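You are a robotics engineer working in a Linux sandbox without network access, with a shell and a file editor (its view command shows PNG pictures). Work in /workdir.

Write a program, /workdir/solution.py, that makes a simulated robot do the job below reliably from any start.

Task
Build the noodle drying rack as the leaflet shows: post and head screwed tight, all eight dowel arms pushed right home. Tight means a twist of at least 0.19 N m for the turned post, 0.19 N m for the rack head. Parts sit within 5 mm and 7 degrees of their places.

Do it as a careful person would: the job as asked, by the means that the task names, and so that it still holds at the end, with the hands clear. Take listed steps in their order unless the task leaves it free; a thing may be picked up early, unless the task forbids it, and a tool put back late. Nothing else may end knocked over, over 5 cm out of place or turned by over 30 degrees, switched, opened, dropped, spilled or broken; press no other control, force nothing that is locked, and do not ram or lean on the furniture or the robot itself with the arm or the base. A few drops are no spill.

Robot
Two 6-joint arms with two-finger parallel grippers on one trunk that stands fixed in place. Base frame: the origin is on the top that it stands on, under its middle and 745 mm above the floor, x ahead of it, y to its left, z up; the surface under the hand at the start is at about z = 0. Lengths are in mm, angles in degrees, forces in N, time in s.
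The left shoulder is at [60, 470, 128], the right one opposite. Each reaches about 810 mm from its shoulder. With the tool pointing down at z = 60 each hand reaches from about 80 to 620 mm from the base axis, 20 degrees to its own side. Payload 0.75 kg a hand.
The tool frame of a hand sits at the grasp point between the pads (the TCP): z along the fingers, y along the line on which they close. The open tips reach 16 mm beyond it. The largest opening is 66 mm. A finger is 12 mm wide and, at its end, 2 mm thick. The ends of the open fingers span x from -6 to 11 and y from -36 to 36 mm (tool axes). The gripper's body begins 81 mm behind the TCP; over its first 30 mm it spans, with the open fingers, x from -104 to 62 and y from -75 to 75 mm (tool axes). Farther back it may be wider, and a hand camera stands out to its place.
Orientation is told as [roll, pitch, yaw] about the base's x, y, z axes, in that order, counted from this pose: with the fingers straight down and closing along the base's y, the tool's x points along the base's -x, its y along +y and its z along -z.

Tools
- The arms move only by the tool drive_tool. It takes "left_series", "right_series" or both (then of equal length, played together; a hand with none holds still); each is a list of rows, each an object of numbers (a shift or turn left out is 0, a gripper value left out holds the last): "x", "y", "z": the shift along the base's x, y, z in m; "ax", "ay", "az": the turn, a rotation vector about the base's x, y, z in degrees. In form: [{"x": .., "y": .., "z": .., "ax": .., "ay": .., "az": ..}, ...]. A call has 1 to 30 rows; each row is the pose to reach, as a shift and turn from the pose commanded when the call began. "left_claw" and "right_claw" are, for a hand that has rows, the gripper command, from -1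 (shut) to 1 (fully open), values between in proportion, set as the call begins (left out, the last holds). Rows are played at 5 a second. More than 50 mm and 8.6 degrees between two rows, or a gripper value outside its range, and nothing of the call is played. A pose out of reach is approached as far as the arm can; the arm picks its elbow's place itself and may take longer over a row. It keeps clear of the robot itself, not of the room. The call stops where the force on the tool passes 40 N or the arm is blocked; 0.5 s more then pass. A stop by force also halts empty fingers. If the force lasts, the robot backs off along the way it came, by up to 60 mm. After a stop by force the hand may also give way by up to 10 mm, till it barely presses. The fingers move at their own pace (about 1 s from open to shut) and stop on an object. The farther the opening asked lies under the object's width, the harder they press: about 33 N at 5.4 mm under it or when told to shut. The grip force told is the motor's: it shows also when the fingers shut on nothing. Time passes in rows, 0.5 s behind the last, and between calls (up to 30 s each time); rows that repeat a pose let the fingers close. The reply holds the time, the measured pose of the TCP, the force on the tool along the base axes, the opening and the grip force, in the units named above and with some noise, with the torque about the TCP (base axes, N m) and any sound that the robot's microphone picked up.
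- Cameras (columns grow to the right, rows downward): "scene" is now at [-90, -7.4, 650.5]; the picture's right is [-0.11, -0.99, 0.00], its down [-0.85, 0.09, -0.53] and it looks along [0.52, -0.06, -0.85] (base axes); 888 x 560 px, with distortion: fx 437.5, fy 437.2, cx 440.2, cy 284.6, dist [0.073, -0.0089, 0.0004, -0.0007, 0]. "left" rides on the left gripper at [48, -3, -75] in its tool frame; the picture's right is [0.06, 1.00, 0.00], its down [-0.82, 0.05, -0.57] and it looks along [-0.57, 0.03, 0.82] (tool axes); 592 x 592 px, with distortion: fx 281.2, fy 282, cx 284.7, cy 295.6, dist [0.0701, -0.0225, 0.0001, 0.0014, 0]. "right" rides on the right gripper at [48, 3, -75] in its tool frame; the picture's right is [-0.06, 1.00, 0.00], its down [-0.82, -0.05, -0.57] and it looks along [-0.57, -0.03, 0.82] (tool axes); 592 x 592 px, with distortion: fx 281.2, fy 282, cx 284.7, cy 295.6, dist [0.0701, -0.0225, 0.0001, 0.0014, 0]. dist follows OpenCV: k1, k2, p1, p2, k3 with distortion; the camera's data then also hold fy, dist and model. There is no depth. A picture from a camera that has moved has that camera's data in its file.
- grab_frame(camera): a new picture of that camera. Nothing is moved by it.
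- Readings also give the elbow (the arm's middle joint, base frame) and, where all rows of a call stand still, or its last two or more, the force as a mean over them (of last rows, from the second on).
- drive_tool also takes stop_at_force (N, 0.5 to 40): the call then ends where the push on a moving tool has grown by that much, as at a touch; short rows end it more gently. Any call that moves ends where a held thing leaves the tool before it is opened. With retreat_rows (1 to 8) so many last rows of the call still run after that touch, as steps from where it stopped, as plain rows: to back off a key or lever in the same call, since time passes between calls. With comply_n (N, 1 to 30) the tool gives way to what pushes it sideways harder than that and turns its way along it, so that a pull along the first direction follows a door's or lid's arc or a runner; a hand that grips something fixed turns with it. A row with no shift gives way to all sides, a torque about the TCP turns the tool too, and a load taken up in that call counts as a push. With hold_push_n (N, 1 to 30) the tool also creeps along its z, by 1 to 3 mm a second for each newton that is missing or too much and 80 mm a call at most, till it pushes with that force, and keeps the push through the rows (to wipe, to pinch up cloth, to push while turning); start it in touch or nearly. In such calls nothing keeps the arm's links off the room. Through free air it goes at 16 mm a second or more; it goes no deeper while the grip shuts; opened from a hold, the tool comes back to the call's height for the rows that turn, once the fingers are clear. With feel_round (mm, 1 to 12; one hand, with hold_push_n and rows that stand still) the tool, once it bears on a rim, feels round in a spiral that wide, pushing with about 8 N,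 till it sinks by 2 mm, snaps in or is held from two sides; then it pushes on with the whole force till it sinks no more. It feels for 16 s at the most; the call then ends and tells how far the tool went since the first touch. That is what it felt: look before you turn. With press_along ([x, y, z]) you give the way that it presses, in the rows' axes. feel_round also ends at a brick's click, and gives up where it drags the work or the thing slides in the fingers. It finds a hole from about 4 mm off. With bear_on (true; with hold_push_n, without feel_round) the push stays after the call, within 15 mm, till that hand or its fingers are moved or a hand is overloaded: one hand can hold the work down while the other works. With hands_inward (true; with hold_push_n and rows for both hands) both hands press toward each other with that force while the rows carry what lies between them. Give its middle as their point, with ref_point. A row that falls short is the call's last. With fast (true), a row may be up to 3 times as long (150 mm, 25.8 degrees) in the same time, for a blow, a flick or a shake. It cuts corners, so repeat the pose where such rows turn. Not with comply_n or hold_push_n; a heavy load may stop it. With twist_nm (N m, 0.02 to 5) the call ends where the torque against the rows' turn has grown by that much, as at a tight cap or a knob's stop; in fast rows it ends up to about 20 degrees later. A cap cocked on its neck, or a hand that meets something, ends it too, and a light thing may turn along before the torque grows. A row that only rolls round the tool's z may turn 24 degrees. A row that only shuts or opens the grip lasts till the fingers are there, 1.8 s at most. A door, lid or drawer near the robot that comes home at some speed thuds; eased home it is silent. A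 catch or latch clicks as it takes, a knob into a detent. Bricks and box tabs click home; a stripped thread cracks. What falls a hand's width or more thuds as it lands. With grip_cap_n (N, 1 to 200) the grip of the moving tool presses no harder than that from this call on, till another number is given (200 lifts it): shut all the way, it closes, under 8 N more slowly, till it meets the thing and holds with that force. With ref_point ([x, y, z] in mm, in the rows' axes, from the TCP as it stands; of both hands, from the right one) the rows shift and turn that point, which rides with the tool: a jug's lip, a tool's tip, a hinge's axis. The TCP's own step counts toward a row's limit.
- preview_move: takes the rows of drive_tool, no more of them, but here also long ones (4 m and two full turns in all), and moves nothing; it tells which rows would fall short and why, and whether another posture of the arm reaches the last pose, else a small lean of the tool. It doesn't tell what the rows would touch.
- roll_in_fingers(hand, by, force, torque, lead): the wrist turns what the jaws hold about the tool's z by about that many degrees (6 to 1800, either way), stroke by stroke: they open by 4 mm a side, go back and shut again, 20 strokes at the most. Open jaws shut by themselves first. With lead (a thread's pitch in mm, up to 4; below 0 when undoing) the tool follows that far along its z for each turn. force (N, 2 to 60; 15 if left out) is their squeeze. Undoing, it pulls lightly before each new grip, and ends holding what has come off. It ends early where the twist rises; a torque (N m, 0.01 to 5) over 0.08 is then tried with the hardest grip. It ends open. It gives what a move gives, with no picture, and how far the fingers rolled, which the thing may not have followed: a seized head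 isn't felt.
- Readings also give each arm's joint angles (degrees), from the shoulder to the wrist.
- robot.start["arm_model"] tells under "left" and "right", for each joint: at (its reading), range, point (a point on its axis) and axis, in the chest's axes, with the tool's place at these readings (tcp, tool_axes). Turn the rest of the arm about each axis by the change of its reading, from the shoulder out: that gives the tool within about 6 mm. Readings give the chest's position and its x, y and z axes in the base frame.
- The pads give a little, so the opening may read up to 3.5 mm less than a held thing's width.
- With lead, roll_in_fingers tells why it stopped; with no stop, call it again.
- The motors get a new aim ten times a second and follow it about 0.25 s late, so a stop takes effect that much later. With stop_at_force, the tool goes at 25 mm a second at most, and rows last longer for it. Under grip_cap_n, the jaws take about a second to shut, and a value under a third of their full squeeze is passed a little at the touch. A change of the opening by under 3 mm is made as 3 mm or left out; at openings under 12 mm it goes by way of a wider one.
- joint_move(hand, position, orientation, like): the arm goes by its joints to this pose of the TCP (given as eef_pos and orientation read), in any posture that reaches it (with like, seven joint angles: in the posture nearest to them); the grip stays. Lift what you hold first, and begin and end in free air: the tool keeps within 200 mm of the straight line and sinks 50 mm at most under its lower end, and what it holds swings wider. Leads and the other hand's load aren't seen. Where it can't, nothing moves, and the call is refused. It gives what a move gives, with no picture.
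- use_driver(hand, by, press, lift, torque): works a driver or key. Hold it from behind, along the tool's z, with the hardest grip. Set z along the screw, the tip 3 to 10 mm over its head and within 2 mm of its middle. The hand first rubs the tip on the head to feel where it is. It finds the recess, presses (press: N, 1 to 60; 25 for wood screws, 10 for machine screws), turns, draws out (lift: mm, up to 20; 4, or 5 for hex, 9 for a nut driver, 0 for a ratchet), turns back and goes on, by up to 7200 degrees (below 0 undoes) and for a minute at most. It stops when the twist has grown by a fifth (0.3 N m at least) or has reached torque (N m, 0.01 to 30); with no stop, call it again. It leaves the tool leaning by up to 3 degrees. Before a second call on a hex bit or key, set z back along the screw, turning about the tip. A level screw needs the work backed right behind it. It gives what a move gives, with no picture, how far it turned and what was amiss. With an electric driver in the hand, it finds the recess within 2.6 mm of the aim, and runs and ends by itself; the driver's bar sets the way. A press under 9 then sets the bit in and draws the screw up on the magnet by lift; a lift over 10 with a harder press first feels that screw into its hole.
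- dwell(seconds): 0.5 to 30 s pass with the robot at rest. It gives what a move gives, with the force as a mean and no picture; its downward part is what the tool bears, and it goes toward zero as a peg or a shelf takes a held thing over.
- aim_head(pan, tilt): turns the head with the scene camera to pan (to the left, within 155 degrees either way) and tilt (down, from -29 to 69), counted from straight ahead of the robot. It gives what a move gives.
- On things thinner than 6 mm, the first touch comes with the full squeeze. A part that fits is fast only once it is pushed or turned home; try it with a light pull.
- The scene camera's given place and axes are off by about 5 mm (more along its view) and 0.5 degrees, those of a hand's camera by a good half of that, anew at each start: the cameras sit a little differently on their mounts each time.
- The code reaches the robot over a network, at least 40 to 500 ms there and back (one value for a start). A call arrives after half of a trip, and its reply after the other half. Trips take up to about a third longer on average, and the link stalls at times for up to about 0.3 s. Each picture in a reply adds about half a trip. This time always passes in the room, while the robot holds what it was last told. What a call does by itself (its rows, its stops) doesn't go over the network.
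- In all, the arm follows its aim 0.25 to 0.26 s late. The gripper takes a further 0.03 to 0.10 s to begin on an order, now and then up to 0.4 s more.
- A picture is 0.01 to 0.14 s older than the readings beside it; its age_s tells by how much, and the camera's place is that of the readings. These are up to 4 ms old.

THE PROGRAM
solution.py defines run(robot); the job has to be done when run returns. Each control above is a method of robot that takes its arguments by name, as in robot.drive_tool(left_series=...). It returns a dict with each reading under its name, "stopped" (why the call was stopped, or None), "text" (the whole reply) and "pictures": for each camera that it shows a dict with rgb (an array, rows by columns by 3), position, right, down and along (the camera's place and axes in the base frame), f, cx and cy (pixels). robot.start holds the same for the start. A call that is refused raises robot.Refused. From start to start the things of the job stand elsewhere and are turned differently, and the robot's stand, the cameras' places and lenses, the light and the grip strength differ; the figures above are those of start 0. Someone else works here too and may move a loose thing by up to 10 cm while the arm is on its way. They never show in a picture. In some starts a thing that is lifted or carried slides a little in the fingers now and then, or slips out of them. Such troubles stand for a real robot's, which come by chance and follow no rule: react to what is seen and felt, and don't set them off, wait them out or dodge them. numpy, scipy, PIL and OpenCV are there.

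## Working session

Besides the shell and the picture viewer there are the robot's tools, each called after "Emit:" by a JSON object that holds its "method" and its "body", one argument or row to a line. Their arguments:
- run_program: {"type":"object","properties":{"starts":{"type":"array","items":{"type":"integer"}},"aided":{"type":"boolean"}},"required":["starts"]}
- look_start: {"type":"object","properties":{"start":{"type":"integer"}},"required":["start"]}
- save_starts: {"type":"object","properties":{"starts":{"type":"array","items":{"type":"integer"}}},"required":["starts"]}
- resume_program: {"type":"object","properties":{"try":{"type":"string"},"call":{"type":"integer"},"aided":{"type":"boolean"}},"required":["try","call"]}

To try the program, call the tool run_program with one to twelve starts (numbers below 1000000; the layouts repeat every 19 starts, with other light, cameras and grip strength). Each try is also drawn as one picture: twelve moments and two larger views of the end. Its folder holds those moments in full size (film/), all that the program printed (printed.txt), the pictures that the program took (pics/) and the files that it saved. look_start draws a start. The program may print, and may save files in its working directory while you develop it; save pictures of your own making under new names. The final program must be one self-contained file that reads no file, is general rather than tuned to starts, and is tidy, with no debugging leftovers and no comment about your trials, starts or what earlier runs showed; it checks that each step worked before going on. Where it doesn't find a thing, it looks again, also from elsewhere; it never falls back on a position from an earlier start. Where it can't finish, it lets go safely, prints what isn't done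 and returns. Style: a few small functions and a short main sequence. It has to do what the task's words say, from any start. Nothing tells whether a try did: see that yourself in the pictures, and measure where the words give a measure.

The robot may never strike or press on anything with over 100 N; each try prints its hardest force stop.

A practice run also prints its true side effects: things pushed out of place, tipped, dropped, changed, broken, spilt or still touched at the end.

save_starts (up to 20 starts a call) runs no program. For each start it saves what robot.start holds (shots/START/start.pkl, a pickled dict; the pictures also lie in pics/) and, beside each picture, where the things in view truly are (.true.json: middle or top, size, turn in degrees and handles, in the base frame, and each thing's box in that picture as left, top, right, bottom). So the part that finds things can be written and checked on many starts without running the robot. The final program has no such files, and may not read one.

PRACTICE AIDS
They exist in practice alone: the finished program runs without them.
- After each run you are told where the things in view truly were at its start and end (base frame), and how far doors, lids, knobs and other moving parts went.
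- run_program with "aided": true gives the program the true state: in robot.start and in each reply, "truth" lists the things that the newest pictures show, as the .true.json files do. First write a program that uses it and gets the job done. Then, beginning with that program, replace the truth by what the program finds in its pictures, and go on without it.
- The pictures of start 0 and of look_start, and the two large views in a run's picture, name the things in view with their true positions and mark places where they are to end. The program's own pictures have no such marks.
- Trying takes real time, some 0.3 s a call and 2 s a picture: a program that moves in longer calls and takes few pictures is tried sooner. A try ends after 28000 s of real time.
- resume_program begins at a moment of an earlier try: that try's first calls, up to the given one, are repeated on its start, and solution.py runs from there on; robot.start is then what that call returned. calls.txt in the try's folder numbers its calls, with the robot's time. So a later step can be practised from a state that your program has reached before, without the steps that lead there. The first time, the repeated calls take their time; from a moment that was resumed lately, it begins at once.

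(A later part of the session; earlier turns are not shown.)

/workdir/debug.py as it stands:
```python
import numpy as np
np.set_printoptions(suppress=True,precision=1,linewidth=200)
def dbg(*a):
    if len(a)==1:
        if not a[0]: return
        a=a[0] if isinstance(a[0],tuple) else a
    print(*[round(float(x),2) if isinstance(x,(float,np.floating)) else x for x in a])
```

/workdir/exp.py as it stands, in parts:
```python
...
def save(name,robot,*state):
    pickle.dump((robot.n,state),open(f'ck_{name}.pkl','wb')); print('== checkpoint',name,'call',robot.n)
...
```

```bash
cd /workdir; ls; wc -l core.py arms.py exp.py solution.py; cat core.py
```

```text
__pycache__
arms.py
arms_old.py
ba.py
core.py
debug.py
dev.py
errm.py
exp.py
exp_old.py
geo.py
kin.py
mont.py
pfr.py
pics
plot.py
runs
sfm.py
shots
solution.py
start0
t_cal.py
t_find.py
t_head.py
t_k.py
t_lay.py
v
vis.py
  355 core.py
  194 arms.py
   52 exp.py
   31 solution.py
  632 total
"""Builds the noodle drying rack: post onto the foot, head onto the post, eight dowels into the head.

Lengths are in mm and angles in degrees. A pose is a 4 x 4 matrix in the base frame.
"""
import cv2
import numpy as np
from numpy.linalg import inv, norm
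from scipy.ndimage import gaussian_filter1d
from scipy.spatial.transform import Rotation

from debug import dbg
X, Y, Z = np.eye(3)
DOWNWARD = np.diag([-1.0, 1.0, -1.0, 1.0])


class Trouble(Exception):
    """A step did not work."""


# ---------------------------------------------------------------- geometry

def unit(v):
    return v / np.maximum(norm(v, axis=-1, keepdims=True), 1e-9)


def motion(shift=(0, 0, 0), turn=(0, 0, 0)):
    """The pose made of a shift and a rotation vector."""
    pose = np.eye(4)
    pose[:3, :3] = cv2.Rodrigues(np.radians(np.array(turn, float)))[0]
    pose[:3, 3] = shift
    return pose


def swing(point, turn):
    """The motion that turns about a point."""
    return motion(point, turn) @ motion(-np.asarray(point, float))


def turn_of(pose):
    return Rotation.from_matrix(pose[:3, :3]).as_rotvec(degrees=True)


def apply(pose, points):
    return np.asarray(points, float) @ pose[:3, :3].T + pose[:3, 3]


def from_axes(point, axes):
    pose = motion(point)
    u, _, v = np.linalg.svd(np.array(axes, float).T)
    pose[:3, :3] = u @ v
    return pose


def heading(angle):
    return np.array([np.cos(np.radians(angle)), np.sin(np.radians(angle)), 0.0])


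def bearing(v):
    return np.degrees(np.arctan2(v[1], v[0]))


def wrap(angle, period=360):
    return (angle + period / 2) % period - period / 2


def hand_pose(point, facing, lean=0):
    """A tool pose whose camera looks toward the bearing `facing`, the fingers leaning that way too."""
    return motion(point, Z * facing) @ motion(turn=-Y * lean) @ DOWNWARD


def between(a, b, share):
    pose = motion(turn=turn_of(b @ inv(a)) * share) @ a
    pose[:3, 3] = a[:3, 3] + (b - a)[:3, 3] * share
    return pose


class Unknown:
    """Numbers to be fitted to pictures, each expected to be zero within its spread."""

    def __init__(self, spread):
        self.spread = np.array(spread, float)
        self.value = np.zeros(len(spread))

    def motion(self):
        return motion(self.value[:3], self.value[3:])


# ---------------------------------------------------------------- shapes

RING = 72


class Shape:
    """A turned part: its (radius, height) profile, and the sign of its wood's tint."""

    def __init__(self, name, tint, profile):
        self.name, self.tint = name, tint
        self.profile = np.array(profile, float)
        self.length = self.profile[-1, 1]
        around = np.array([heading(a) for a in np.arange(RING) * 360 / RING])
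        self.mesh = np.concatenate([around * r + Z * z for r, z in self.profile])


FOOT = Shape("foot", -1, [(94, 0), (95, 2), (95, 15), (60, 20)])
POST = Shape("post", 1, [(26, 0), (26, 16), (15.3, 32), (15, 141), (19.3, 162.5), (19.3, 176)])
HEAD = Shape("head", -1, [(43.3, 0), (45, 2), (45, 29.7), (43.3, 31.8), (16, 32), (16, 52), (14, 54.6), (8, 55.3)])
DOWEL = Shape("dowel", 1, [(5.1, 0), (6.1, 1), (6.1, 149), (5.1, 150)])


class Part:
    """A shape at a place. The spread of its offset is given along and about its own axes."""

    def __init__(self, shape, pose, spread):
        self.shape, self.rough = shape, pose
        self.offset = Unknown(spread)
        self.unknowns = [self.offset]

    @property
    def pose(self):
        return self.rough @ self.offset.motion()

    def at(self, height):
        return apply(self.pose, Z * height)

    @property
    def middle(self):
        return self.at(self.shape.length / 2)

    @property
    def axis(self):
        return self.pose[:3, 2]

    def outline(self, view):
        """Points of the silhouette, and the outward normals there in the picture."""
        mesh = apply(self.pose, self.shape.mesh)
        local = apply(inv(view.pose), mesh)
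        flat = (local[:, :2] / np.maximum(local[:, 2:], 1)).astype(np.float32)
        pixels = view.project(mesh)
        filled = np.zeros(view.tint.shape, np.uint8)
        sides = [np.zeros((0, 2), int)]
        for i in range(0, len(mesh) - RING, RING):
            if local[i:i + 2 * RING, 2].min() > 15:
                hull = i + cv2.convexHull(flat[i:i + 2 * RING], returnPoints=False).ravel()
                cv2.fillConvexPoly(filled, np.round(pixels[hull] * 16).astype(np.int32), 1, shift=4)
                sides.append(np.c_[hull, np.roll(hull, -1)])
        a, b = np.concatenate(sides).T
        run = np.r_[0, np.cumsum(norm(pixels[b] - pixels[a], axis=1))]
        marks = np.arange(1, run[-1], 3)
        k = np.searchsorted(run, marks) - 1
        step = mesh[b[k]] - mesh[a[k]]
        points = mesh[a[k]] + step * ((marks - run[k]) / (run[k + 1] - run[k]))[:, None]
        spots, normals = view.normals(points, step)
        keep = view.shows(spots) & (sample(filled.astype(np.float32), spots + 1.6 * normals) < 0.3)
        return points[keep], normals[keep]

    def contrast(self, view):
        """A picture in which the part is bright and its surroundings are about zero."""
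        return np.clip(view.tint * self.shape.tint, -0.03, 0.22)


# ---------------------------------------------------------------- pictures

def sample(image, spots):
    """The image's values at an array of (column, row) spots."""
    if spots.size == 0:
        return np.zeros(spots.shape[:-1] + image.shape[2:])
    grid = spots.reshape(len(spots), -1, 2).astype(np.float32)
    values = cv2.remap(image, grid, None, cv2.INTER_LINEAR, borderMode=cv2.BORDER_REPLICATE)
    return values.reshape(spots.shape[:-1] + image.shape[2:])


def camera_pose(picture):
    return from_axes(picture["position"], [picture["right"], picture["down"], picture["along"]])


class View:
    """A picture. Its tint is below zero on red wood, above zero on pale wood and near zero elsewhere."""

    def __init__(self, picture, mount, arm=None):
        self.rgb = picture["rgb"].astype(np.float32)
        log = np.log(cv2.GaussianBlur(self.rgb, (0, 0), 1.0) + 6)
        tint = 2 * log[..., 1] - log[..., 0] - log[..., 2]
        self.tint = tint - np.median(tint)
        self.light = log.mean(axis=2)
        self.focal = np.array([picture["f"], picture["fy"]])
        self.centre = np.array([picture["cx"], picture["cy"]])
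        self.dist = picture["dist"]
        self.told, self.mount, self.arm = camera_pose(picture), mount, arm
        self.unknowns = [mount]
        if arm:
            self.joints = arm.solve(self.told @ inv(arm.camera), arm.joints)[0]
            self.play = Unknown([1, 1, 1, 0.25, 0.25, 0.25])
            self.unknowns += [arm.offsets, self.play]

    @property
    def tool(self):
        return self.arm.forward(self.joints + self.arm.offsets.value) @ self.play.motion()

    @property
    def pose(self):
        return (self.tool @ self.arm.camera if self.arm else self.told) @ self.mount.motion()

    def project(self, points):
        local = apply(inv(self.pose), points)
        x, y = np.moveaxis(np.clip(local[..., :2] / np.maximum(local[..., 2:], 1), -3, 3), -1, 0)
        k1, k2, p1, p2, k3 = self.dist
        r2 = np.minimum(x * x + y * y, 2.6)
        gain = 1 + r2 * (k1 + r2 * (k2 + r2 * k3))
        bent = [x * gain + 2 * p1 * x * y + p2 * (r2 + 2 * x * x), y * gain + 2 * p2 * x * y + p1 * (r2 + 2 * y * y)]
        return np.stack(bent, axis=-1) * self.focal + self.centre

    def normals(self, points, tangents):
        spots = self.project(points)
        along = unit(self.project(points + 0.05 * unit(tangents)) - spots)
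        return spots, along[:, ::-1] * [1, -1]

    def shows(self, spots, margin=5):
        return ((spots > margin) & (spots < np.array(self.tint.shape[::-1]) - 1 - margin)).all(axis=-1)


def find_edges(view, contrast, spots, normals, reach):
    """How many pixels along each normal the part truly ends; NaN where no edge shows."""
    def across(image, offsets):
        line = spots[:, None] + offsets[..., None] * normals[:, None]
        return sum(sample(image, line + k * normals[:, None, ::-1] * [1, -1]) for k in (-1.5, 0, 1.5)) / 3

    rows = np.arange(len(spots))
    wide = np.arange(-reach - 4, reach + 4.1, 0.5)
    drop = -8 * gaussian_filter1d(across(contrast, wide[None]), 2.5, axis=1, order=1)[:, 7:-7]
    wide = wide[7:-7]
    k = (drop * (1 - 0.3 * (wide / wide[-1]) ** 2)).argmax(axis=1)
    near = np.arange(-4, 4.1, 0.5)
    slope = norm(gaussian_filter1d(across(view.rgb, wide[k, None] + near), 1.3, axis=1, order=1), axis=2)
    j = (slope * np.exp(-near ** 2 / 12))[:, 3:-3].argmax(axis=1) + 3
    a, b, c = slope[rows, j - 1], slope[rows, j], slope[rows, j + 1]
    found = (drop[rows, k] > 0.045) & (k > 0) & (k < len(wide) - 1) & (b >= np.maximum(a, c))
    return np.where(found, wide[k] + near[j] + 0.25 * (a - c) / np.minimum(a - 2 * b + c, -1e-6), np.nan)


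def measure(view, part, reach):
    """The part's outline points, their normals and how far the picture's edges lie from them."""
    points, normals = part.outline(view)
    if len(points) == 0:
        return points, normals, np.zeros(0)
    return points, normals, find_edges(view, part.contrast(view), view.project(points), normals, reach)


def support(view, part):
    """The share of the part's outline that the picture bears out."""
    gaps = measure(view, part, 3)[2]
    return (np.abs(gaps) < 1.2).sum() / max(len(gaps), 30)


def sensitivity(thing, columns, count):
    """How a view or part shifts and turns in the base frame with each of the unknowns."""
    matrix, back = np.zeros((6, count)), inv(thing.pose)
    for unknown in thing.unknowns:
        for i, column in enumerate(columns.get(unknown, [])):
            unknown.value[i] += 1e-3
            change = thing.pose @ back
            unknown.value[i] -= 1e-3
            matrix[:, column] = np.r_[change[:3, 3], change[2, 1], change[0, 2], change[1, 0]] / 1e-3
    return matrix


def fit(views, parts, also=(), reaches=(12, 7, 4, 3, 2)):
    """Moves the parts, and changes the unknowns in `also`, till the outlines lie on the pictures' edges."""
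    unknowns = list(dict.fromkeys([u for part in parts for u in part.unknowns] + list(also)))
    ends = np.cumsum([len(u.value) for u in unknowns])
    columns = {u: np.arange(end - len(u.value), end) for u, end in zip(unknowns, ends)}
    stiffness = np.concatenate([u.spread for u in unknowns]) ** -2.0
    for reach in reaches:
        moves = {thing: sensitivity(thing, columns, ends[-1]) for thing in [*views, *parts]}
        slopes, gaps = [], []
        for view in views:
            for part in parts:
                points, normals, gap = measure(view, part, reach)
                found = ~np.isnan(gap)
                points, normals = points[found], normals[found]
                shifted = view.project(points + 0.01 * np.eye(3)[:, None]) - view.project(points)
                pull = (shifted * normals).sum(axis=2).T / 0.01
                slopes.append(np.c_[pull, np.cross(points, pull)] @ (moves[part] - moves[view]))
                gaps.append(gap[found])
        slopes, gaps = np.concatenate(slopes), np.concatenate(gaps)
        value = np.concatenate([u.value for u in unknowns])
        step = np.zeros(len(value))
        for scale in np.array([3, 2, 1.4, 1, 1]) * reach / 4:
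            weighted = slopes.T / (1 + ((gaps - slopes @ step) / scale) ** 2) ** 2
            step = np.linalg.solve(weighted @ slopes + np.diag(stiffness), weighted @ gaps - stiffness * value)
        for unknown in unknowns:
            unknown.value += step[columns[unknown]]


# ---------------------------------------------------------------- finding things

CELL = 2.5
TABLE = np.stack(np.meshgrid(np.arange(-80, 720, CELL), np.arange(-640, 660, CELL), indexing="ij"), axis=-1)


def standing(shape, point):
    return Part(shape, motion([point[0], point[1], 0]), [15, 15, 0.3, 0.2, 0.2, 0.01])


def lying(shape, middle, angle):
    """A part on its side, its own x pointing down and its top toward the bearing `angle`."""
    droop = 2.4 if shape is POST else 0
    pose = motion(middle, Z * angle) @ motion(turn=Y * (90 + droop)) @ motion(-Z * shape.length / 2)
    return Part(shape, pose, [1, 15, 15, 8, 0.5, 0.01])


def footprint(shape, angle):
    """A filter that answers 1 to the shape seen from above: upright, or lying along `angle`."""
    grid = np.stack(np.meshgrid(*[np.arange(-46, 47) * CELL] * 2, indexing="ij"), axis=-1)
    if angle is None:
        inside = norm(grid, axis=2) < shape.profile[:, 0].max()
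    else:
        along, aside = grid @ heading(angle)[:2] + shape.length / 2, grid @ heading(angle + 90)[:2]
        inside = np.abs(aside) < np.interp(along, *shape.profile.T[::-1], left=0, right=0)
    rim = (cv2.dilate(inside.astype(np.uint8), cv2.getStructuringElement(cv2.MORPH_ELLIPSE, (11, 11))) > 0) & ~inside
    return (inside / inside.sum() - rim / rim.sum()).astype(np.float32)


def candidates(view, shape, height, angles, count):
    """The likeliest (point, angle) pairs for a shape whose widest part is `height` above the table."""
    ground = np.dstack([TABLE, np.full(TABLE.shape[:2], height)])
    spots = view.project(ground)
    tint = sample(view.tint, spots) * shape.tint * view.shows(spots, 0)
    wood = (np.clip((tint - 0.04) / 0.08, 0, 1) * (tint < 0.45 if shape.tint > 0 else 1)).astype(np.float32)
    answers = np.array([cv2.filter2D(wood, -1, footprint(shape, angle)) for angle in angles])
    best = answers.max(axis=0)
    for _ in range(count):
        i, j = np.unravel_index(best.argmax(), best.shape)
        if best[i, j] < 0.3:
            return
        angle = angles[answers[:, i, j].argmax()]
        yield ground[i, j], angle
        apart = TABLE - TABLE[i, j]
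        along = heading(angle or 0)[:2]
        apart = apart - np.clip(apart @ along, -60, 60)[..., None] * along * (angle is not None)
        best[norm(apart, axis=2) < shape.profile[:, 0].max() + 8] = 0


def find(view, shape, upright, height, count=3):
    """The parts of this shape that the picture shows on the table, the clearest first."""
    angles = [None] if upright else np.arange(0, 360, 10) if shape is POST else np.arange(0, 180, 5)
    found = []
    for point, angle in candidates(view, shape, height, angles, count):
        options = [standing(shape, point)] if upright else [lying(shape, point, angle)]
        if shape is POST and not upright:
            options.append(lying(shape, point, angle + 180))
        for part in options:
            fit([view], [part], reaches=(10, 7, 4, 3, 2) if view.arm else (6, 4, 3, 2))
            part.support = support(view, part)
        found.append(max(options, key=lambda part: part.support))
    return sorted([part for part in found if part.support > 0.45], key=lambda part: -part.support)
```

```bash
cd /workdir; cat arms.py exp.py debug.py; cat runs/016_start0/solution.py
```

```text
from core import *
# ---------------------------------------------------------------- arms

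JOINTS = [0, 1, 3, 4, 5, 6]
OPEN = 66.0
WRIST = 200.0
FRICTION = np.array([0.1, 0.55, 0.18, 0.05, 0.1, 0.1])
STIFFNESS = np.array([0.75, 4.6, 4.0, 0.5, 1.5, 0.18])


class Arm:
    """One arm. Its true pose is its reading plus joint offsets that are fitted to its camera's pictures.

    The joints are soft: `lag` is how far they come to rest from their command in free air,
    and `sense` tells the way each of them moved last.
    """

    def __init__(self, robot, name):
        self.robot, self.name = robot, name
        self.side = 1 if name == "left" else -1
        model, chest = robot.start["arm_model"][name], np.array(robot.start["chest position"])
        self.zero = np.array(model["at"])[JOINTS]
        self.limits = np.array(model["range"])[JOINTS].T
        self.pivots = np.array(model["point"])[JOINTS] + chest
        self.axes = unit(np.array(model["axis"])[JOINTS])
        self.zero_pose = from_axes(model["tcp"] + chest, model["tool_axes"])
        self.camera = inv(self.zero_pose) @ camera_pose(robot.start["pictures"][name])
        self.offsets = Unknown([2.5, 0.7, 0.7, 2.5, 2.5, 2.5])
        self.mount = Unknown([2.5, 2.5, 2.5, 0.4, 0.4, 0.4])
        self.sense, self.lag = np.zeros(6), np.zeros(6)
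        self.read(robot.start)
        self.command = self.joints

    def read(self, reply):
        told = motion(reply[self.name + "_eef_pos"])
        told[:3, :3] = Rotation.from_euler("xyz", reply[self.name + "_orientation"], degrees=True).as_matrix()
        self.joints = self.solve(told @ DOWNWARD, np.array(reply[self.name + "_joint angles"])[JOINTS])[0]
        self.width = reply[self.name + "_width"]
        self.force = np.array(reply.get(self.name + "_mean force", reply[self.name + "_wrist_force"]))
        self.twist = told[:3, 2] @ reply[self.name + "_torque"]

    def links(self, joints):
        poses = [np.eye(4)]
        for pivot, axis, angle in zip(self.pivots, self.axes, joints - self.zero):
            poses.append(poses[-1] @ swing(pivot, axis * angle))
        return np.array(poses[1:])

    def forward(self, joints):
        return self.links(joints)[-1] @ self.zero_pose

    def slopes(self, joints):
        """The tool's pose, and how it shifts and turns per radian of each joint."""
        links = self.links(joints)
        pose = links[-1] @ self.zero_pose
        axes = np.einsum("nij,nj->ni", links[:, :3, :3], self.axes)
        pivots = np.einsum("nij,nj->ni", links[:, :3, :3], self.pivots) + links[:, :3, 3]
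        return pose, np.c_[np.cross(axes, pose[:3, 3] - pivots), WRIST * axes]

    def solve(self, goal, joints):
        """The joint angles for a pose, found from nearby ones, and by how much they miss it."""
        for _ in range(40):
            pose, slopes = self.slopes(joints)
            miss = np.r_[(goal - pose)[:3, 3], WRIST * np.radians(turn_of(goal @ inv(pose)))]
            if norm(miss) < 0.03:
                break
            step = np.degrees(np.linalg.solve(slopes @ slopes.T + 100 * np.eye(6), slopes @ miss))
            joints = np.clip(joints + step * min(1, 25 / np.abs(step).max()), *self.limits)
        return joints, norm(miss)

    @property
    def pose(self):
        return self.forward(self.joints + self.offsets.value)

    def posture(self, goal):
        """The motor angles for a true pose, with the elbow up and the wrist unflipped; None if out of reach."""
        wrist = apply(goal, -Z * WRIST) - self.pivots[0]
        for forearm, roll in ((0, 0), (0, 120), (0, -120), (90, -60), (-90, 60), (90, 120), (-90, -120)):
            joints, miss = self.solve(goal, np.array([-self.side * bearing(wrist), 10, 90, forearm, 70, roll]))
            joints = joints - self.offsets.value
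            if miss < 1 and joints[4] > 15 and (np.abs(joints - self.limits) > 1).all():
                return joints
        return None

    def line(self, goal, step=20, count=None):
        """The motor angles along a straight line to a true pose."""
        now, path = self.pose, [self.joints]
        count = count or int(min(30, max(norm((goal - now)[:3, 3]) / step, norm(turn_of(goal @ inv(now))) / 6) + 1))
        for i in range(count):
            joints = self.solve(between(now, goal, (i + 1) / count), path[-1] + self.offsets.value)[0]
            path.append(joints - self.offsets.value)
        return np.array(path[1:])

    def bend(self, force):
        """How far the joints must be aimed beyond a thing to push it with this force."""
        return self.slopes(self.joints)[1][:, :3] @ force / 1000 / STIFFNESS

    def commands(self, path):
        """The angles to command so that the motors reach those of the path in spite of lag and friction."""
        commands = []
        for last, joints in zip([self.joints, *path], path):
            self.sense = np.clip(self.sense + (joints - last) / 0.15, -1, 1)
            commands.append(joints + self.lag + FRICTION * self.sense)
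        return commands

    def rows(self, commands, opening=None):
        """This arm's arguments of drive_tool."""
        start, self.command = self.forward(self.command), commands[-1]
        steps = [np.r_[(pose - start)[:3, 3] / 1000, turn_of(pose @ inv(start))] for pose in map(self.forward, commands)]
        rows = {self.name + "_series": [dict(zip(("x", "y", "z", "ax", "ay", "az"), s.tolist())) for s in steps]}
        if opening is not None:
            rows[self.name + "_claw"] = 2 * opening / OPEN - 1
        return rows

    def call(self, control, **arguments):
        reply = getattr(self.robot, control)(**arguments)
        for arm in (self, self.other):
            arm.read(reply)
            if reply["stopped"] and arm.name + "_series" in arguments:
                arm.command = arm.joints + arm.lag
        dbg(reply["stopped"] and ("   !", reply["stopped"]))
        return reply

    def drive(self, commands, opening=None, **options):
        return self.call("drive_tool", **self.rows(commands, opening), **options)

    def roll(self, by, step, **options):
        """Turns the last joint alone, clockwise as seen from behind the hand."""
        axis = self.forward(self.command)[:3, 2]
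        turns = np.linspace(0, by, int(np.ceil(abs(by) / step)) + 1)[1:, None] * axis
        self.command = self.command + np.eye(6)[5] * by * np.sign(self.axes[5] @ self.zero_pose[:3, 2])
        options[self.name + "_series"] = [dict(zip(("ax", "ay", "az"), turn.tolist())) for turn in turns]
        return self.call("drive_tool", **options)

    def grip(self, opening):
        self.drive([self.command], opening)

    def press(self, goal, force=(0, 0, 0), step=4):
        """Aims at a true pose in touch with something, and beyond it so as to push with a force."""
        self.drive(self.commands(self.line(goal, step) + self.bend(force)))

    def follow(self, path, opening=None):
        """Drives through motor angles in free air."""
        self.drive(self.commands(path), opening)
        self.lag = self.command - self.joints - FRICTION * self.sense

    def move(self, goal, step=20, opening=None):
        self.follow(self.line(goal, step), opening)

    def settle(self, goal, within=2.0, point=(0, 0, 0), tries=6):
        """Moves to a true pose and corrects until the tool's `point` is that near to its place."""
        for i in range(tries):
            miss = norm(apply(goal, point) - apply(self.pose, point))
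            if miss < within and norm(turn_of(goal @ inv(self.pose))) < 1.5:
                break
            self.move(goal if miss > 5 else between(self.pose, goal, 0.8))
        dbg(('  settle', self.name, i, apply(self.pose, point) - apply(goal, point)))

    def travel(self, goal, opening=None):
        """Moves joint by joint through free air."""
        end = self.posture(goal)
        if end is None:
            raise Trouble(f"the {self.name} hand cannot reach {goal[:3, 3].round()}")
        count = int(np.abs(end - self.joints).max() / 6 + 1)
        while True:
            path = np.linspace(self.joints, end, count + 1)
            poses = [self.forward(joints) for joints in path]
            if all(norm((b - a)[:3, 3]) < 32 and norm(turn_of(b @ inv(a))) < 6.5 for a, b in zip(poses, poses[1:])):
                break
            count += 1
        for chunk in np.array_split(path[1:], count // 24 + 1):
            self.follow(chunk, opening)

    def confirm(self):
        """Makes the robot's commanded pose the very one that is kept here."""
        pose = self.forward(self.command)
        angles = Rotation.from_matrix((pose @ DOWNWARD)[:3, :3]).as_euler("xyz", degrees=True)
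        self.call("joint_move", hand=self.name, position=pose[:3, 3].tolist(), orientation=angles.tolist(),
                  like=np.insert(self.joints, 2, 0).tolist())

    def look(self):
        return View(self.robot.grab_frame(camera=self.name)["pictures"][self.name], self.mount, self)


def aim(view, parts):
    """Turns a hand camera's view so that the parts fall roughly where its picture shows them."""
    drawn = np.zeros(view.tint.shape, np.float32)
    for part in parts:
        points = part.outline(view)[0]
        if len(points) > 10:
            cv2.fillConvexPoly(drawn, cv2.convexHull(view.project(points).astype(np.int32)), part.shape.tint)
    seen = cv2.copyMakeBorder(np.clip(view.tint, -0.15, 0.15), *[50] * 4, cv2.BORDER_CONSTANT)
    right, down = np.array(cv2.minMaxLoc(cv2.matchTemplate(seen, drawn, cv2.TM_CCORR))[3]) - 50
    turn = view.arm.camera[:3, :3] @ np.degrees([down, -right, 0]) / (1.25 * view.focal[0])
    view.play.value += np.r_[swing(view.arm.camera[:3, 3], turn)[:3, 3], turn]
from arms import *
import pickle
class Spy:
    """counts calls and keeps the last reply"""
    def __init__(s,robot,n=0): s.r=robot; s.n=n; s.start=robot.start; s.Refused=robot.Refused; s.last=robot.start
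    def __getattr__(s,k):
        f=getattr(s.r,k)
        def g(**a):
            s.n+=1; r=f(**a); s.last=r; return r
        return g
    def __reduce__(s): return (int,())
def save(name,robot,*state):
    pickle.dump((robot.n,state),open(f'ck_{name}.pkl','wb')); print('== checkpoint',name,'call',robot.n)
def load(robot,run,name):
    n,state=pickle.load(open(f'/workdir/runs/{run}/ck_{name}.pkl','rb')); robot=Spy(robot,n)
    for s in state:
        if hasattr(s,'robot'): s.robot=robot
        for a in getattr(s,'arms',()): a.robot=robot
    return (robot,*state)
def mkarms(robot):
    L,R=Arm(robot,'left'),Arm(robot,'right'); L.other=R;R.other=L; return L,R
def park(a): a.travel(hand_pose([270,a.side*560,330],-a.side*60))
def scene(robot,sm): return View(robot.grab_frame(camera='scene')['pictures']['scene'],sm)
def calibrate(robot,L,R):
    sm=Unknown([3,3,5,.5,.5,.5])
    for a in(L,R): park(a)
    sv=scene(robot,sm)
    parts=find(sv,FOOT,1,12,1)+find(sv,HEAD,1,22,1)+find(sv,POST,0,23,1)+find(sv,DOWEL,0,20,10)[:8]
    views=[sv]
    for a in(L,R):
        s=a.side; c=np.mean([p.middle for p in parts[3:] if p.middle[1]*s>0],axis=0)*[1,1,0]
        for face,back,z,lean in((-90,-10,200,0),(-20,30,190,-10),(-160,80,180,5),(60,100,200,-15),(-90,30,150,15)):
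            face=face*s
            a.travel(hand_pose(c-heading(face)*back+Z*z,face,lean))
            v=a.look(); aim(v,parts); views.append(v)
            fit(views,parts,[u for w in views for u in w.unknowns],reaches=(16,10,5))
        park(a)
    fit(views,parts,[u for w in views for u in w.unknowns],reaches=(6,4,3,2,2))
    for a in(L,R): print(a.name,a.offsets.value,a.mount.value)
    print(sm.value,[p.middle for p in parts[:3]])
    return sm,parts
def err(a,g): return np.r_[(a.pose-g)[:3,3],turn_of(a.pose@inv(g))]
def up(T,h): return motion(Z*h)@T
def say(a,tag=''):
    r=a.robot.last
    extra=[l for l in r['text'].split('\n') if not l.startswith(('left','right','time_s','chest','head pan','stopped'))]
    print(tag,'t',r.get('time_s'),'p',a.pose[:3,3],'z',(a.pose[:3,2]*57.3)[:2],'F',a.force,'tw %.2f'%a.twist,'w',a.width,'roll',round(a.joints[5]),extra or '')
def tru(robot,*names):
    for t in robot.last.get('truth',[]):
        if any(n in t['name'] for n in names): print('     T',t['name'],t['centre'],'yaw',t['yaw'],'tilt',t['tilt'],t['foot_top_z'])
def inhand(a,shape,T,spread=(3,3,5,4,4,.01)):
    v=a.look(); p=Part(shape,T,spread); fit([v],[p]); return p,v
import numpy as np
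np.set_printoptions(suppress=True,precision=1,linewidth=200)
def dbg(*a):
    if len(a)==1:
        if not a[0]: return
        a=a[0] if isinstance(a[0],tuple) else a
    print(*[round(float(x),2) if isinstance(x,(float,np.floating)) else x for x in a])
import sys; sys.path.insert(0,'/workdir')
from exp import *
def dow(robot,near):
    ds=[t for t in robot.last['truth'] if t['name']=='dowel arm' and t['centre'][2]>100]
    hd=[t for t in robot.last['truth'] if t['name']=='rack head']
    for t in ds:
        d=np.array(t['centre'])-hd[0]['centre']; print('     D r %.1f az %.1f z %d'%(norm(d[:2]),bearing(d),t['centre'][2]),'yaw',t['yaw'],'tilt',t['tilt'],t['foot_top_z'],'head',hd[0]['centre'],hd[0]['yaw'],hd[0]['tilt'])
def run(robot):
    robot,L,R,sm,parts,foot=load(robot,'015_start0','headon')
    held={}; G={}
    c=np.array([218.2,-5.1,0])
    for a,lean,az in((R,20,-109),(L,35,71)):
        d=min([p for p in parts[3:] if p.middle[1]*a.side>0],key=lambda p:abs(p.middle[1]))
        d=lying(DOWEL,d.middle,wrap(bearing(d.axis),180))
        gr=lambda: hand_pose(d.at(50),bearing(d.axis),lean)@motion(-Z*9)
        a.travel(up(gr(),150)); a.move(up(gr(),60)); v=a.look(); fit([v],[d]); print(d.middle,d.axis,support(v,d))
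        a.grip(30); a.settle(up(gr(),25),2); a.settle(gr(),1.5); a.grip(0); say(a,'grip'); print(err(a,gr()))
        held[a]=inv(a.pose)@d.pose; a.look()
        a.move(up(a.pose,60)); p,v=inhand(a,DOWEL,a.pose@held[a],(1,1,6,1,2,.01)); print(p.offset.value,support(v,p))
        mouth=c+heading(az)*42.2+Z*218.3
        G[a]=motion(mouth,Z*(az+180))@motion(turn=Y*100)@motion(-Z*150)
        a.travel(hand_pose([200,a.side*300,260],az+180,lean)); 
        tip=apply(held[a],Z*150)
        a.settle(G[a]@motion(-Z*40)@inv(held[a]),2,tip); a.look()
        a.settle(G[a]@motion(-Z*14)@inv(held[a]),1,tip); a.look(); print(a.joints)
    scene(robot,sm); a.grip(0); dow(robot,0)
    save('front',robot,L,R,sm,parts,held[L],held[R],G[L],G[R])
    a=R; tip=apply(held[a],Z*150)
    for s in range(-4,26,4):
        a.press(G[a]@motion(Z*s)@inv(held[a]),step=3); say(a,str(s)); print('    tip',apply(inv(G[a])@a.pose,tip)-Z*150); dow(robot,0)
    a.look(); scene(robot,sm)
```

View /workdir/v/a.png

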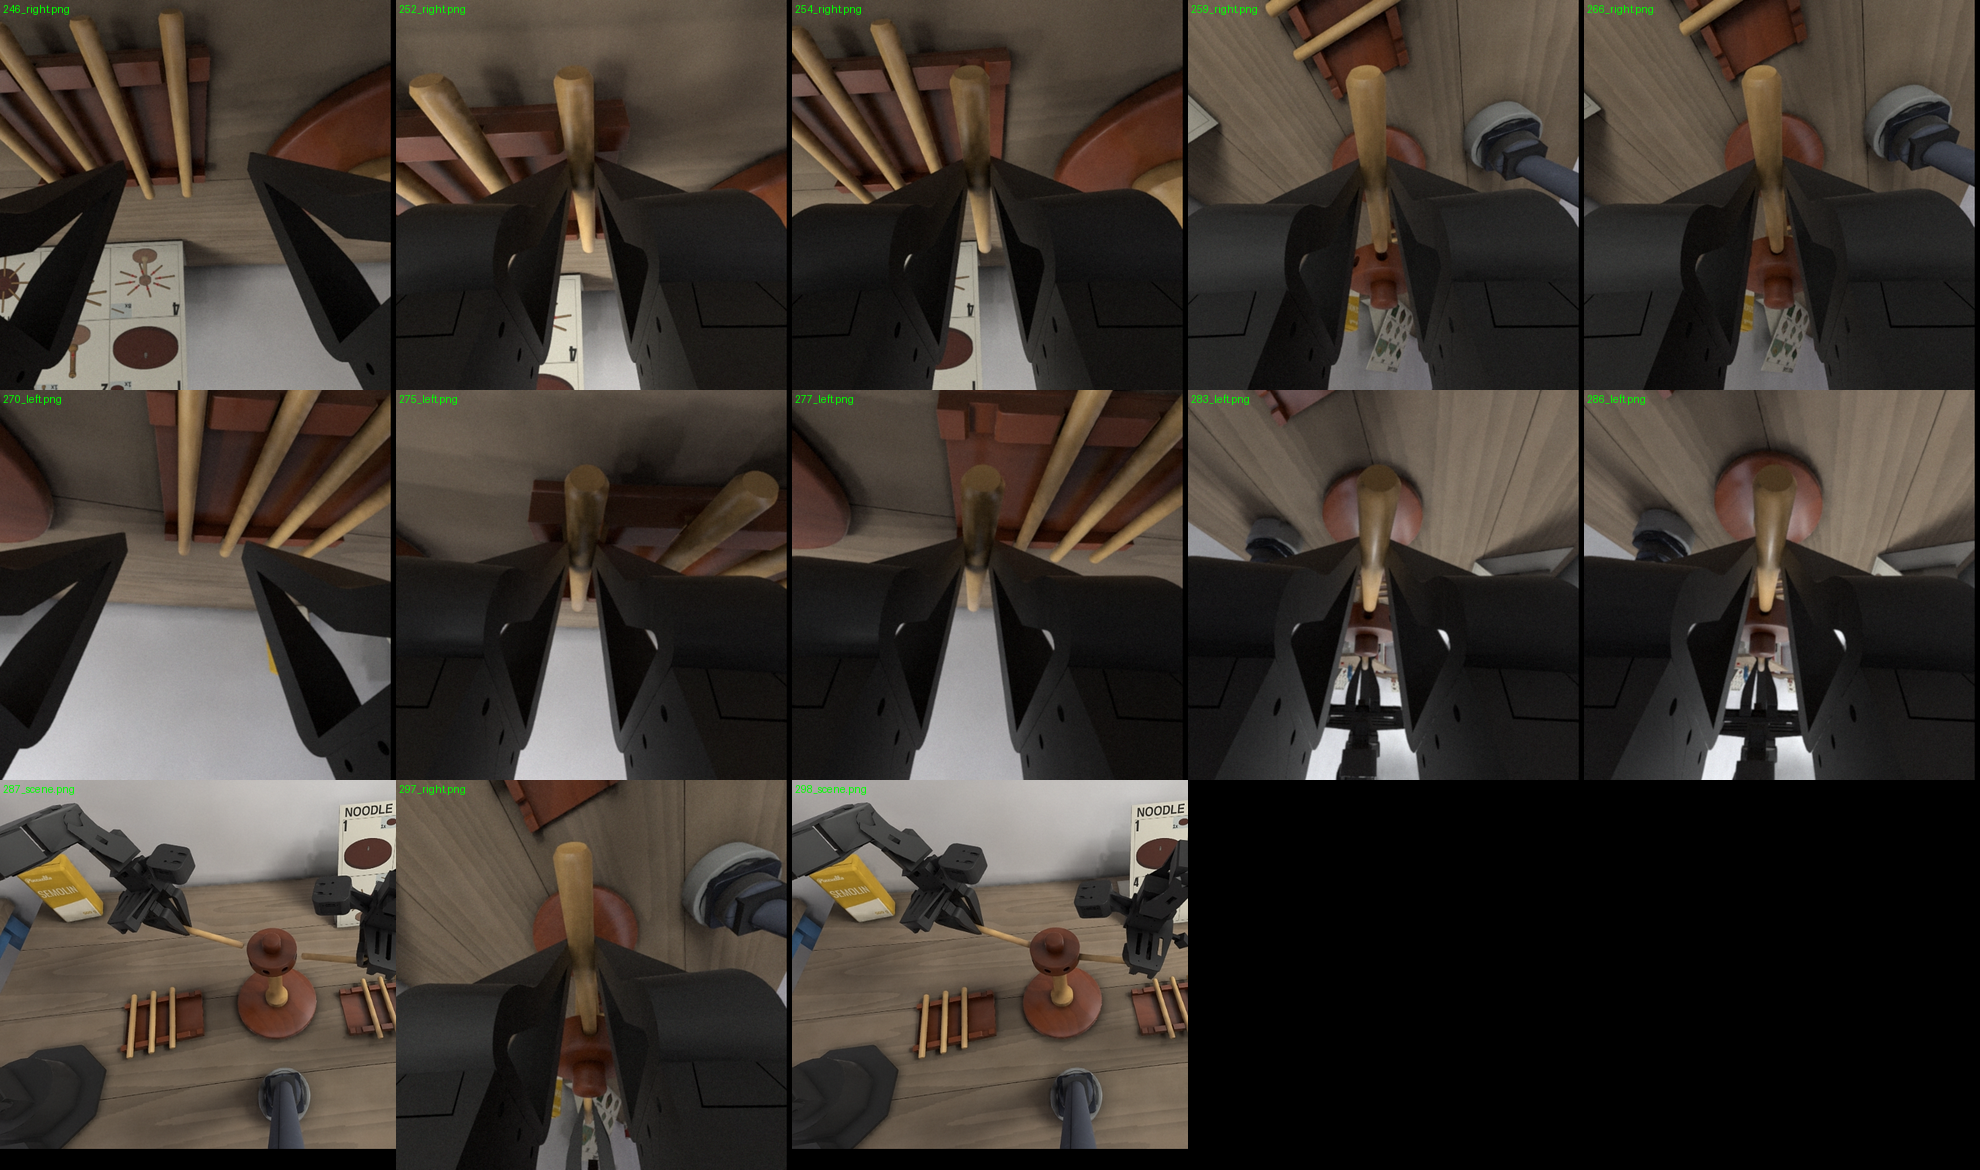

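```bash
cd /workdir; cat mont.py dev.py; ls runs/016_start0/pics | tail -30; python -c "
from PIL import Image
ims=[]
for n,box in (('266_right',(220,320,370,470)),('286_left',(210,290,360,440)),('287_scene',(300,180,480,360)),('297_right',(220,320,370,470)),('298_scene',(300,180,480,360))):
    im=Image.open(f'runs/016_start0/pics/{n}.png').crop(box).resize((600,600),Image.BICUBIC); ims.append(im)
M=Image.new('RGB',(1800,1200))
for i,im in enumerate(ims): M.paste(im,(i%3*600,i//3*600))
M.save('v/a.png')"; tail -50 runs/016_start0/printed.txt
```

```text
import sys
from PIL import Image, ImageDraw
def mont(files,out,cols=3,scale=1.0,crop=None):
    ims=[]
    for f in files:
        im=Image.open(f).convert('RGB') if isinstance(f,str) else Image.fromarray(f)
        if crop: im=im.crop(crop)
        if scale!=1: im=im.resize((int(im.width*scale),int(im.height*scale)),Image.LANCZOS)
        if isinstance(f,str): ImageDraw.Draw(im).text((3,3),f.split('/')[-1],fill=(0,255,0))
        ims.append(im)
    w=max(i.width for i in ims);h=max(i.height for i in ims)
    cols=min(cols,len(ims))
    m=Image.new('RGB',(w*cols,h*((len(ims)+cols-1)//cols)))
    for k,i in enumerate(ims): m.paste(i,((k%cols)*w,(k//cols)*h))
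    m.save(out)
if __name__=='__main__':
    import argparse
    p=argparse.ArgumentParser();p.add_argument('files',nargs='+');p.add_argument('-c',type=int,default=3);p.add_argument('-s',type=float,default=1);p.add_argument('-o',default='/workdir/v/a.png');p.add_argument('--crop',default=None)
    a=p.parse_args()
    mont(a.files,a.o,a.c,a.s,tuple(map(int,a.crop.split(','))) if a.crop else None)
import numpy as np, json, cv2, pickle, glob, os
from PIL import Image
from scipy.spatial.transform import Rotation as Rot
def loadpic(f):
    d=json.load(open(f[:-4]+'.json'))
    for k in('position','right','down','along','dist'): d[k]=np.array(d[k],float)
    d['rgb']=np.array(Image.open(f).convert('RGB'))
    return d
def camT(d):
    R=np.c_[d['right'],d['down'],d['along']]
    u,_,v=np.linalg.svd(R); return np.array(d['position'],float),u@v
def proj(d,P,pose=None):
    p,R=pose or camT(d)
    c=(np.atleast_2d(P)-p)@R
    x=c[:,0]/c[:,2];y=c[:,1]/c[:,2];r2=x*x+y*y
    k1,k2,p1,p2,k3=d['dist']
    g=1+k1*r2+k2*r2*r2+k3*r2**3
    return np.c_[(x*g+2*p1*x*y+p2*(r2+2*x*x))*d['f']+d['cx'],(y*g+p1*(r2+2*y*y)+2*p2*x*y)*d['fy']+d['cy']]
def rays(d,uv,pose=None):
    p,R=pose or camT(d)
    K=np.array([[d['f'],0,d['cx']],[0,d['fy'],d['cy']],[0,0,1]])
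    n=cv2.undistortPointsIter(np.array(uv,float).reshape(-1,1,2),K,d['dist'],None,None,(3,30,1e-8)).reshape(-1,2)
    return np.c_[n,np.ones(len(n))]@R.T
def onplane(d,uv,z,pose=None):
    p,R=pose or camT(d); r=rays(d,uv,pose)
    return p+r*((z-p[2])/r[:,2])[:,None]
def circle(c,r,n=90):
    t=np.linspace(0,2*np.pi,n); return np.array(c)+r*np.c_[np.cos(t),np.sin(t),0*t]
242_scene.json
242_scene.png
246_right.json
246_right.png
252_right.json
252_right.png
254_right.json
254_right.png
259_right.json
259_right.png
266_right.json
266_right.png
270_left.json
270_left.png
275_left.json
275_left.png
277_left.json
277_left.png
283_left.json
283_left.png
286_left.json
286_left.png
287_scene.json
287_scene.png
297_right.json
297_right.png
298_scene.json
298_scene.png
grip t 426.3 p [ 142.7 -182.7   26.6] z [19.5  0.4] F [ 0.8 -0.8  0.5] tw 0.06 w 10.1 roll 103 
[ 0.1 -0.3 -0.9 -0.1  0.   0.1]
[ 0.1  1.   0.7  0.7  3.4 -0. ] 0.42792792792792794
  settle right 2 [0.8 0.3 0.9]
  settle right 5 [-0.4 -0.7 -0.5]
[ 70.9 -11.5 100.    1.6  82.2  -1.7]
[203.7 193.6  21.3] [1.  0.1 0. ] 0.7379912663755459
  settle left 1 [0.  0.2 0.4]
  settle left 1 [-1.4 -0.5 -0. ]
grip t 456.1 p [171.8 190.6  27.1] z [32.8  3.2] F [-0.5  1.8  4. ] tw 0.07 w 10.1 roll 125 
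[-1.8 -0.  -1.4  0.1 -0.1 -0.2]
[0.6 0.2 3.9 0.4 0.6 0. ] 0.39712918660287083
  settle left 2 [ 1.8  0.  -0.2]
  settle left 2 [-0.  -0.1 -0.2]
[ 43.8  -3.6  94.6  25.1  80.2 -68.3]
     D r 129.7 az 70.2 z 232 yaw -109.0 tilt 15 [211.0, 253.0] head [216.0, -4.0, 229.0] 71.0 0
     D r 129.4 az -109.4 z 237 yaw 71.0 tilt 14 [218.0, 256.0] head [216.0, -4.0, 229.0] 71.0 0
== checkpoint front call 247
-4 t 474.4 p [ 169.7 -143.9  243.4] z [3.3 9.3] F [-3.  -6.2 -4.4] tw -0.02 w 10.3 roll -2 
    tip [ 1.5  1.1 -4.6]
     D r 128.8 az 70.0 z 232 yaw -109.0 tilt 15 [211.0, 253.0] head [216.0, -4.0, 229.0] 71.0 0
     D r 118.9 az -109.7 z 232 yaw 71.0 tilt 15 [212.0, 252.0] head [216.0, -4.0, 229.0] 71.0 0
0 t 475.5 p [ 171.3 -141.2  242.6] z [3.2 9.2] F [-3.1 -6.7 -3.5] tw 0.01 w 10.3 roll -2 
    tip [ 2.   0.6 -1.5]
     D r 128.8 az 70.0 z 232 yaw -109.0 tilt 15 [211.0, 253.0] head [216.0, -4.0, 229.0] 71.0 0
     D r 115.8 az -109.7 z 231 yaw 72.0 tilt 15 [210.0, 251.0] head [216.0, -4.0, 229.0] 71.0 0
4 t 476.5 p [ 173.  -137.5  241.7] z [3.3 9.2] F [ -3.5 -10.8  -5.5] tw 0.03 w 10.3 roll -2 
    tip [ 2.2 -0.2  2.7]
     D r 128.8 az 70.0 z 232 yaw -109.0 tilt 15 [211.0, 253.0] head [216.0, -4.0, 229.0] 71.0 0
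     D r 111.3 az -109.4 z 230 yaw 71.0 tilt 15 [210.0, 250.0] head [216.0, -4.0, 229.0] 71.0 0
8 t 477.6 p [ 174.2 -134.5  241. ] z [3.2 9.2] F [ -3.7 -12.2  -5.3] tw 0.01 w 10.3 roll -2 
    tip [ 2.2 -0.1  6. ]
     D r 125.6 az 70.0 z 232 yaw -109.0 tilt 15 [211.0, 253.0] head [217.0, -1.0, 229.0] 70.0 0
     D r 111.3 az -109.4 z 230 yaw 71.0 tilt 16 [210.0, 250.0] head [217.0, -1.0, 229.0] 70.0 0
12 t 478.9 p [ 175.5 -130.2  240. ] z [3.2 9. ] F [ -4.  -10.9  -4. ] tw 0.01 w 10.3 roll -2 
    tip [ 2.8  0.1 10.5]
     D r 121.5 az 69.8 z 232 yaw -109.0 tilt 15 [211.0, 253.0] head [218.0, 3.0, 229.0] 70.0 0
     D r 111.3 az -109.4 z 229 yaw 71.0 tilt 16 [209.0, 248.0] head [218.0, 3.0, 229.0] 70.0 0
16 t 479.9 p [ 176.7 -126.9  239.7] z [3.2 9. ] F [ -3.8 -11.4  -3.4] tw -0.01 w 10.3 roll -2 
    tip [ 2.5  0.  14.1]
     D r 118.3 az 69.7 z 232 yaw -109.0 tilt 15 [211.0, 253.0] head [219.0, 6.0, 229.0] 70.0 0
     D r 111.0 az -108.9 z 228 yaw 71.0 tilt 16 [209.0, 248.0] head [219.0, 6.0, 229.0] 70.0 0
20 t 481.1 p [ 177.2 -123.5  238.9] z [3.  8.8] F [ -4.4 -11.6  -1.9] tw -0.01 w 10.3 roll -2 
    tip [ 3.3  1.2 17.5]
     D r 115.9 az 68.7 z 232 yaw -110.0 tilt 16 [210.0, 253.0] head [219.0, 9.0, 229.0] 69.0 0
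     D r 110.1 az -109.1 z 228 yaw 72.0 tilt 17 [209.0, 246.0] head [219.0, 9.0, 229.0] 69.0 0
24 t 482.4 p [ 177.1 -120.   237.2] z [2.9 8.6] F [ -4.9 -13.2  -3.1] tw 0.13 w 10.3 roll -2 
    tip [ 4.8  2.8 21. ]
     D r 114.0 az 68.4 z 232 yaw -110.0 tilt 17 [209.0, 254.0] head [219.0, 12.0, 229.0] 68.0 0
     D r 109.1 az -109.3 z 227 yaw 72.0 tilt 17 [209.0, 244.0] head [219.0, 12.0, 229.0] 68.0 0
```

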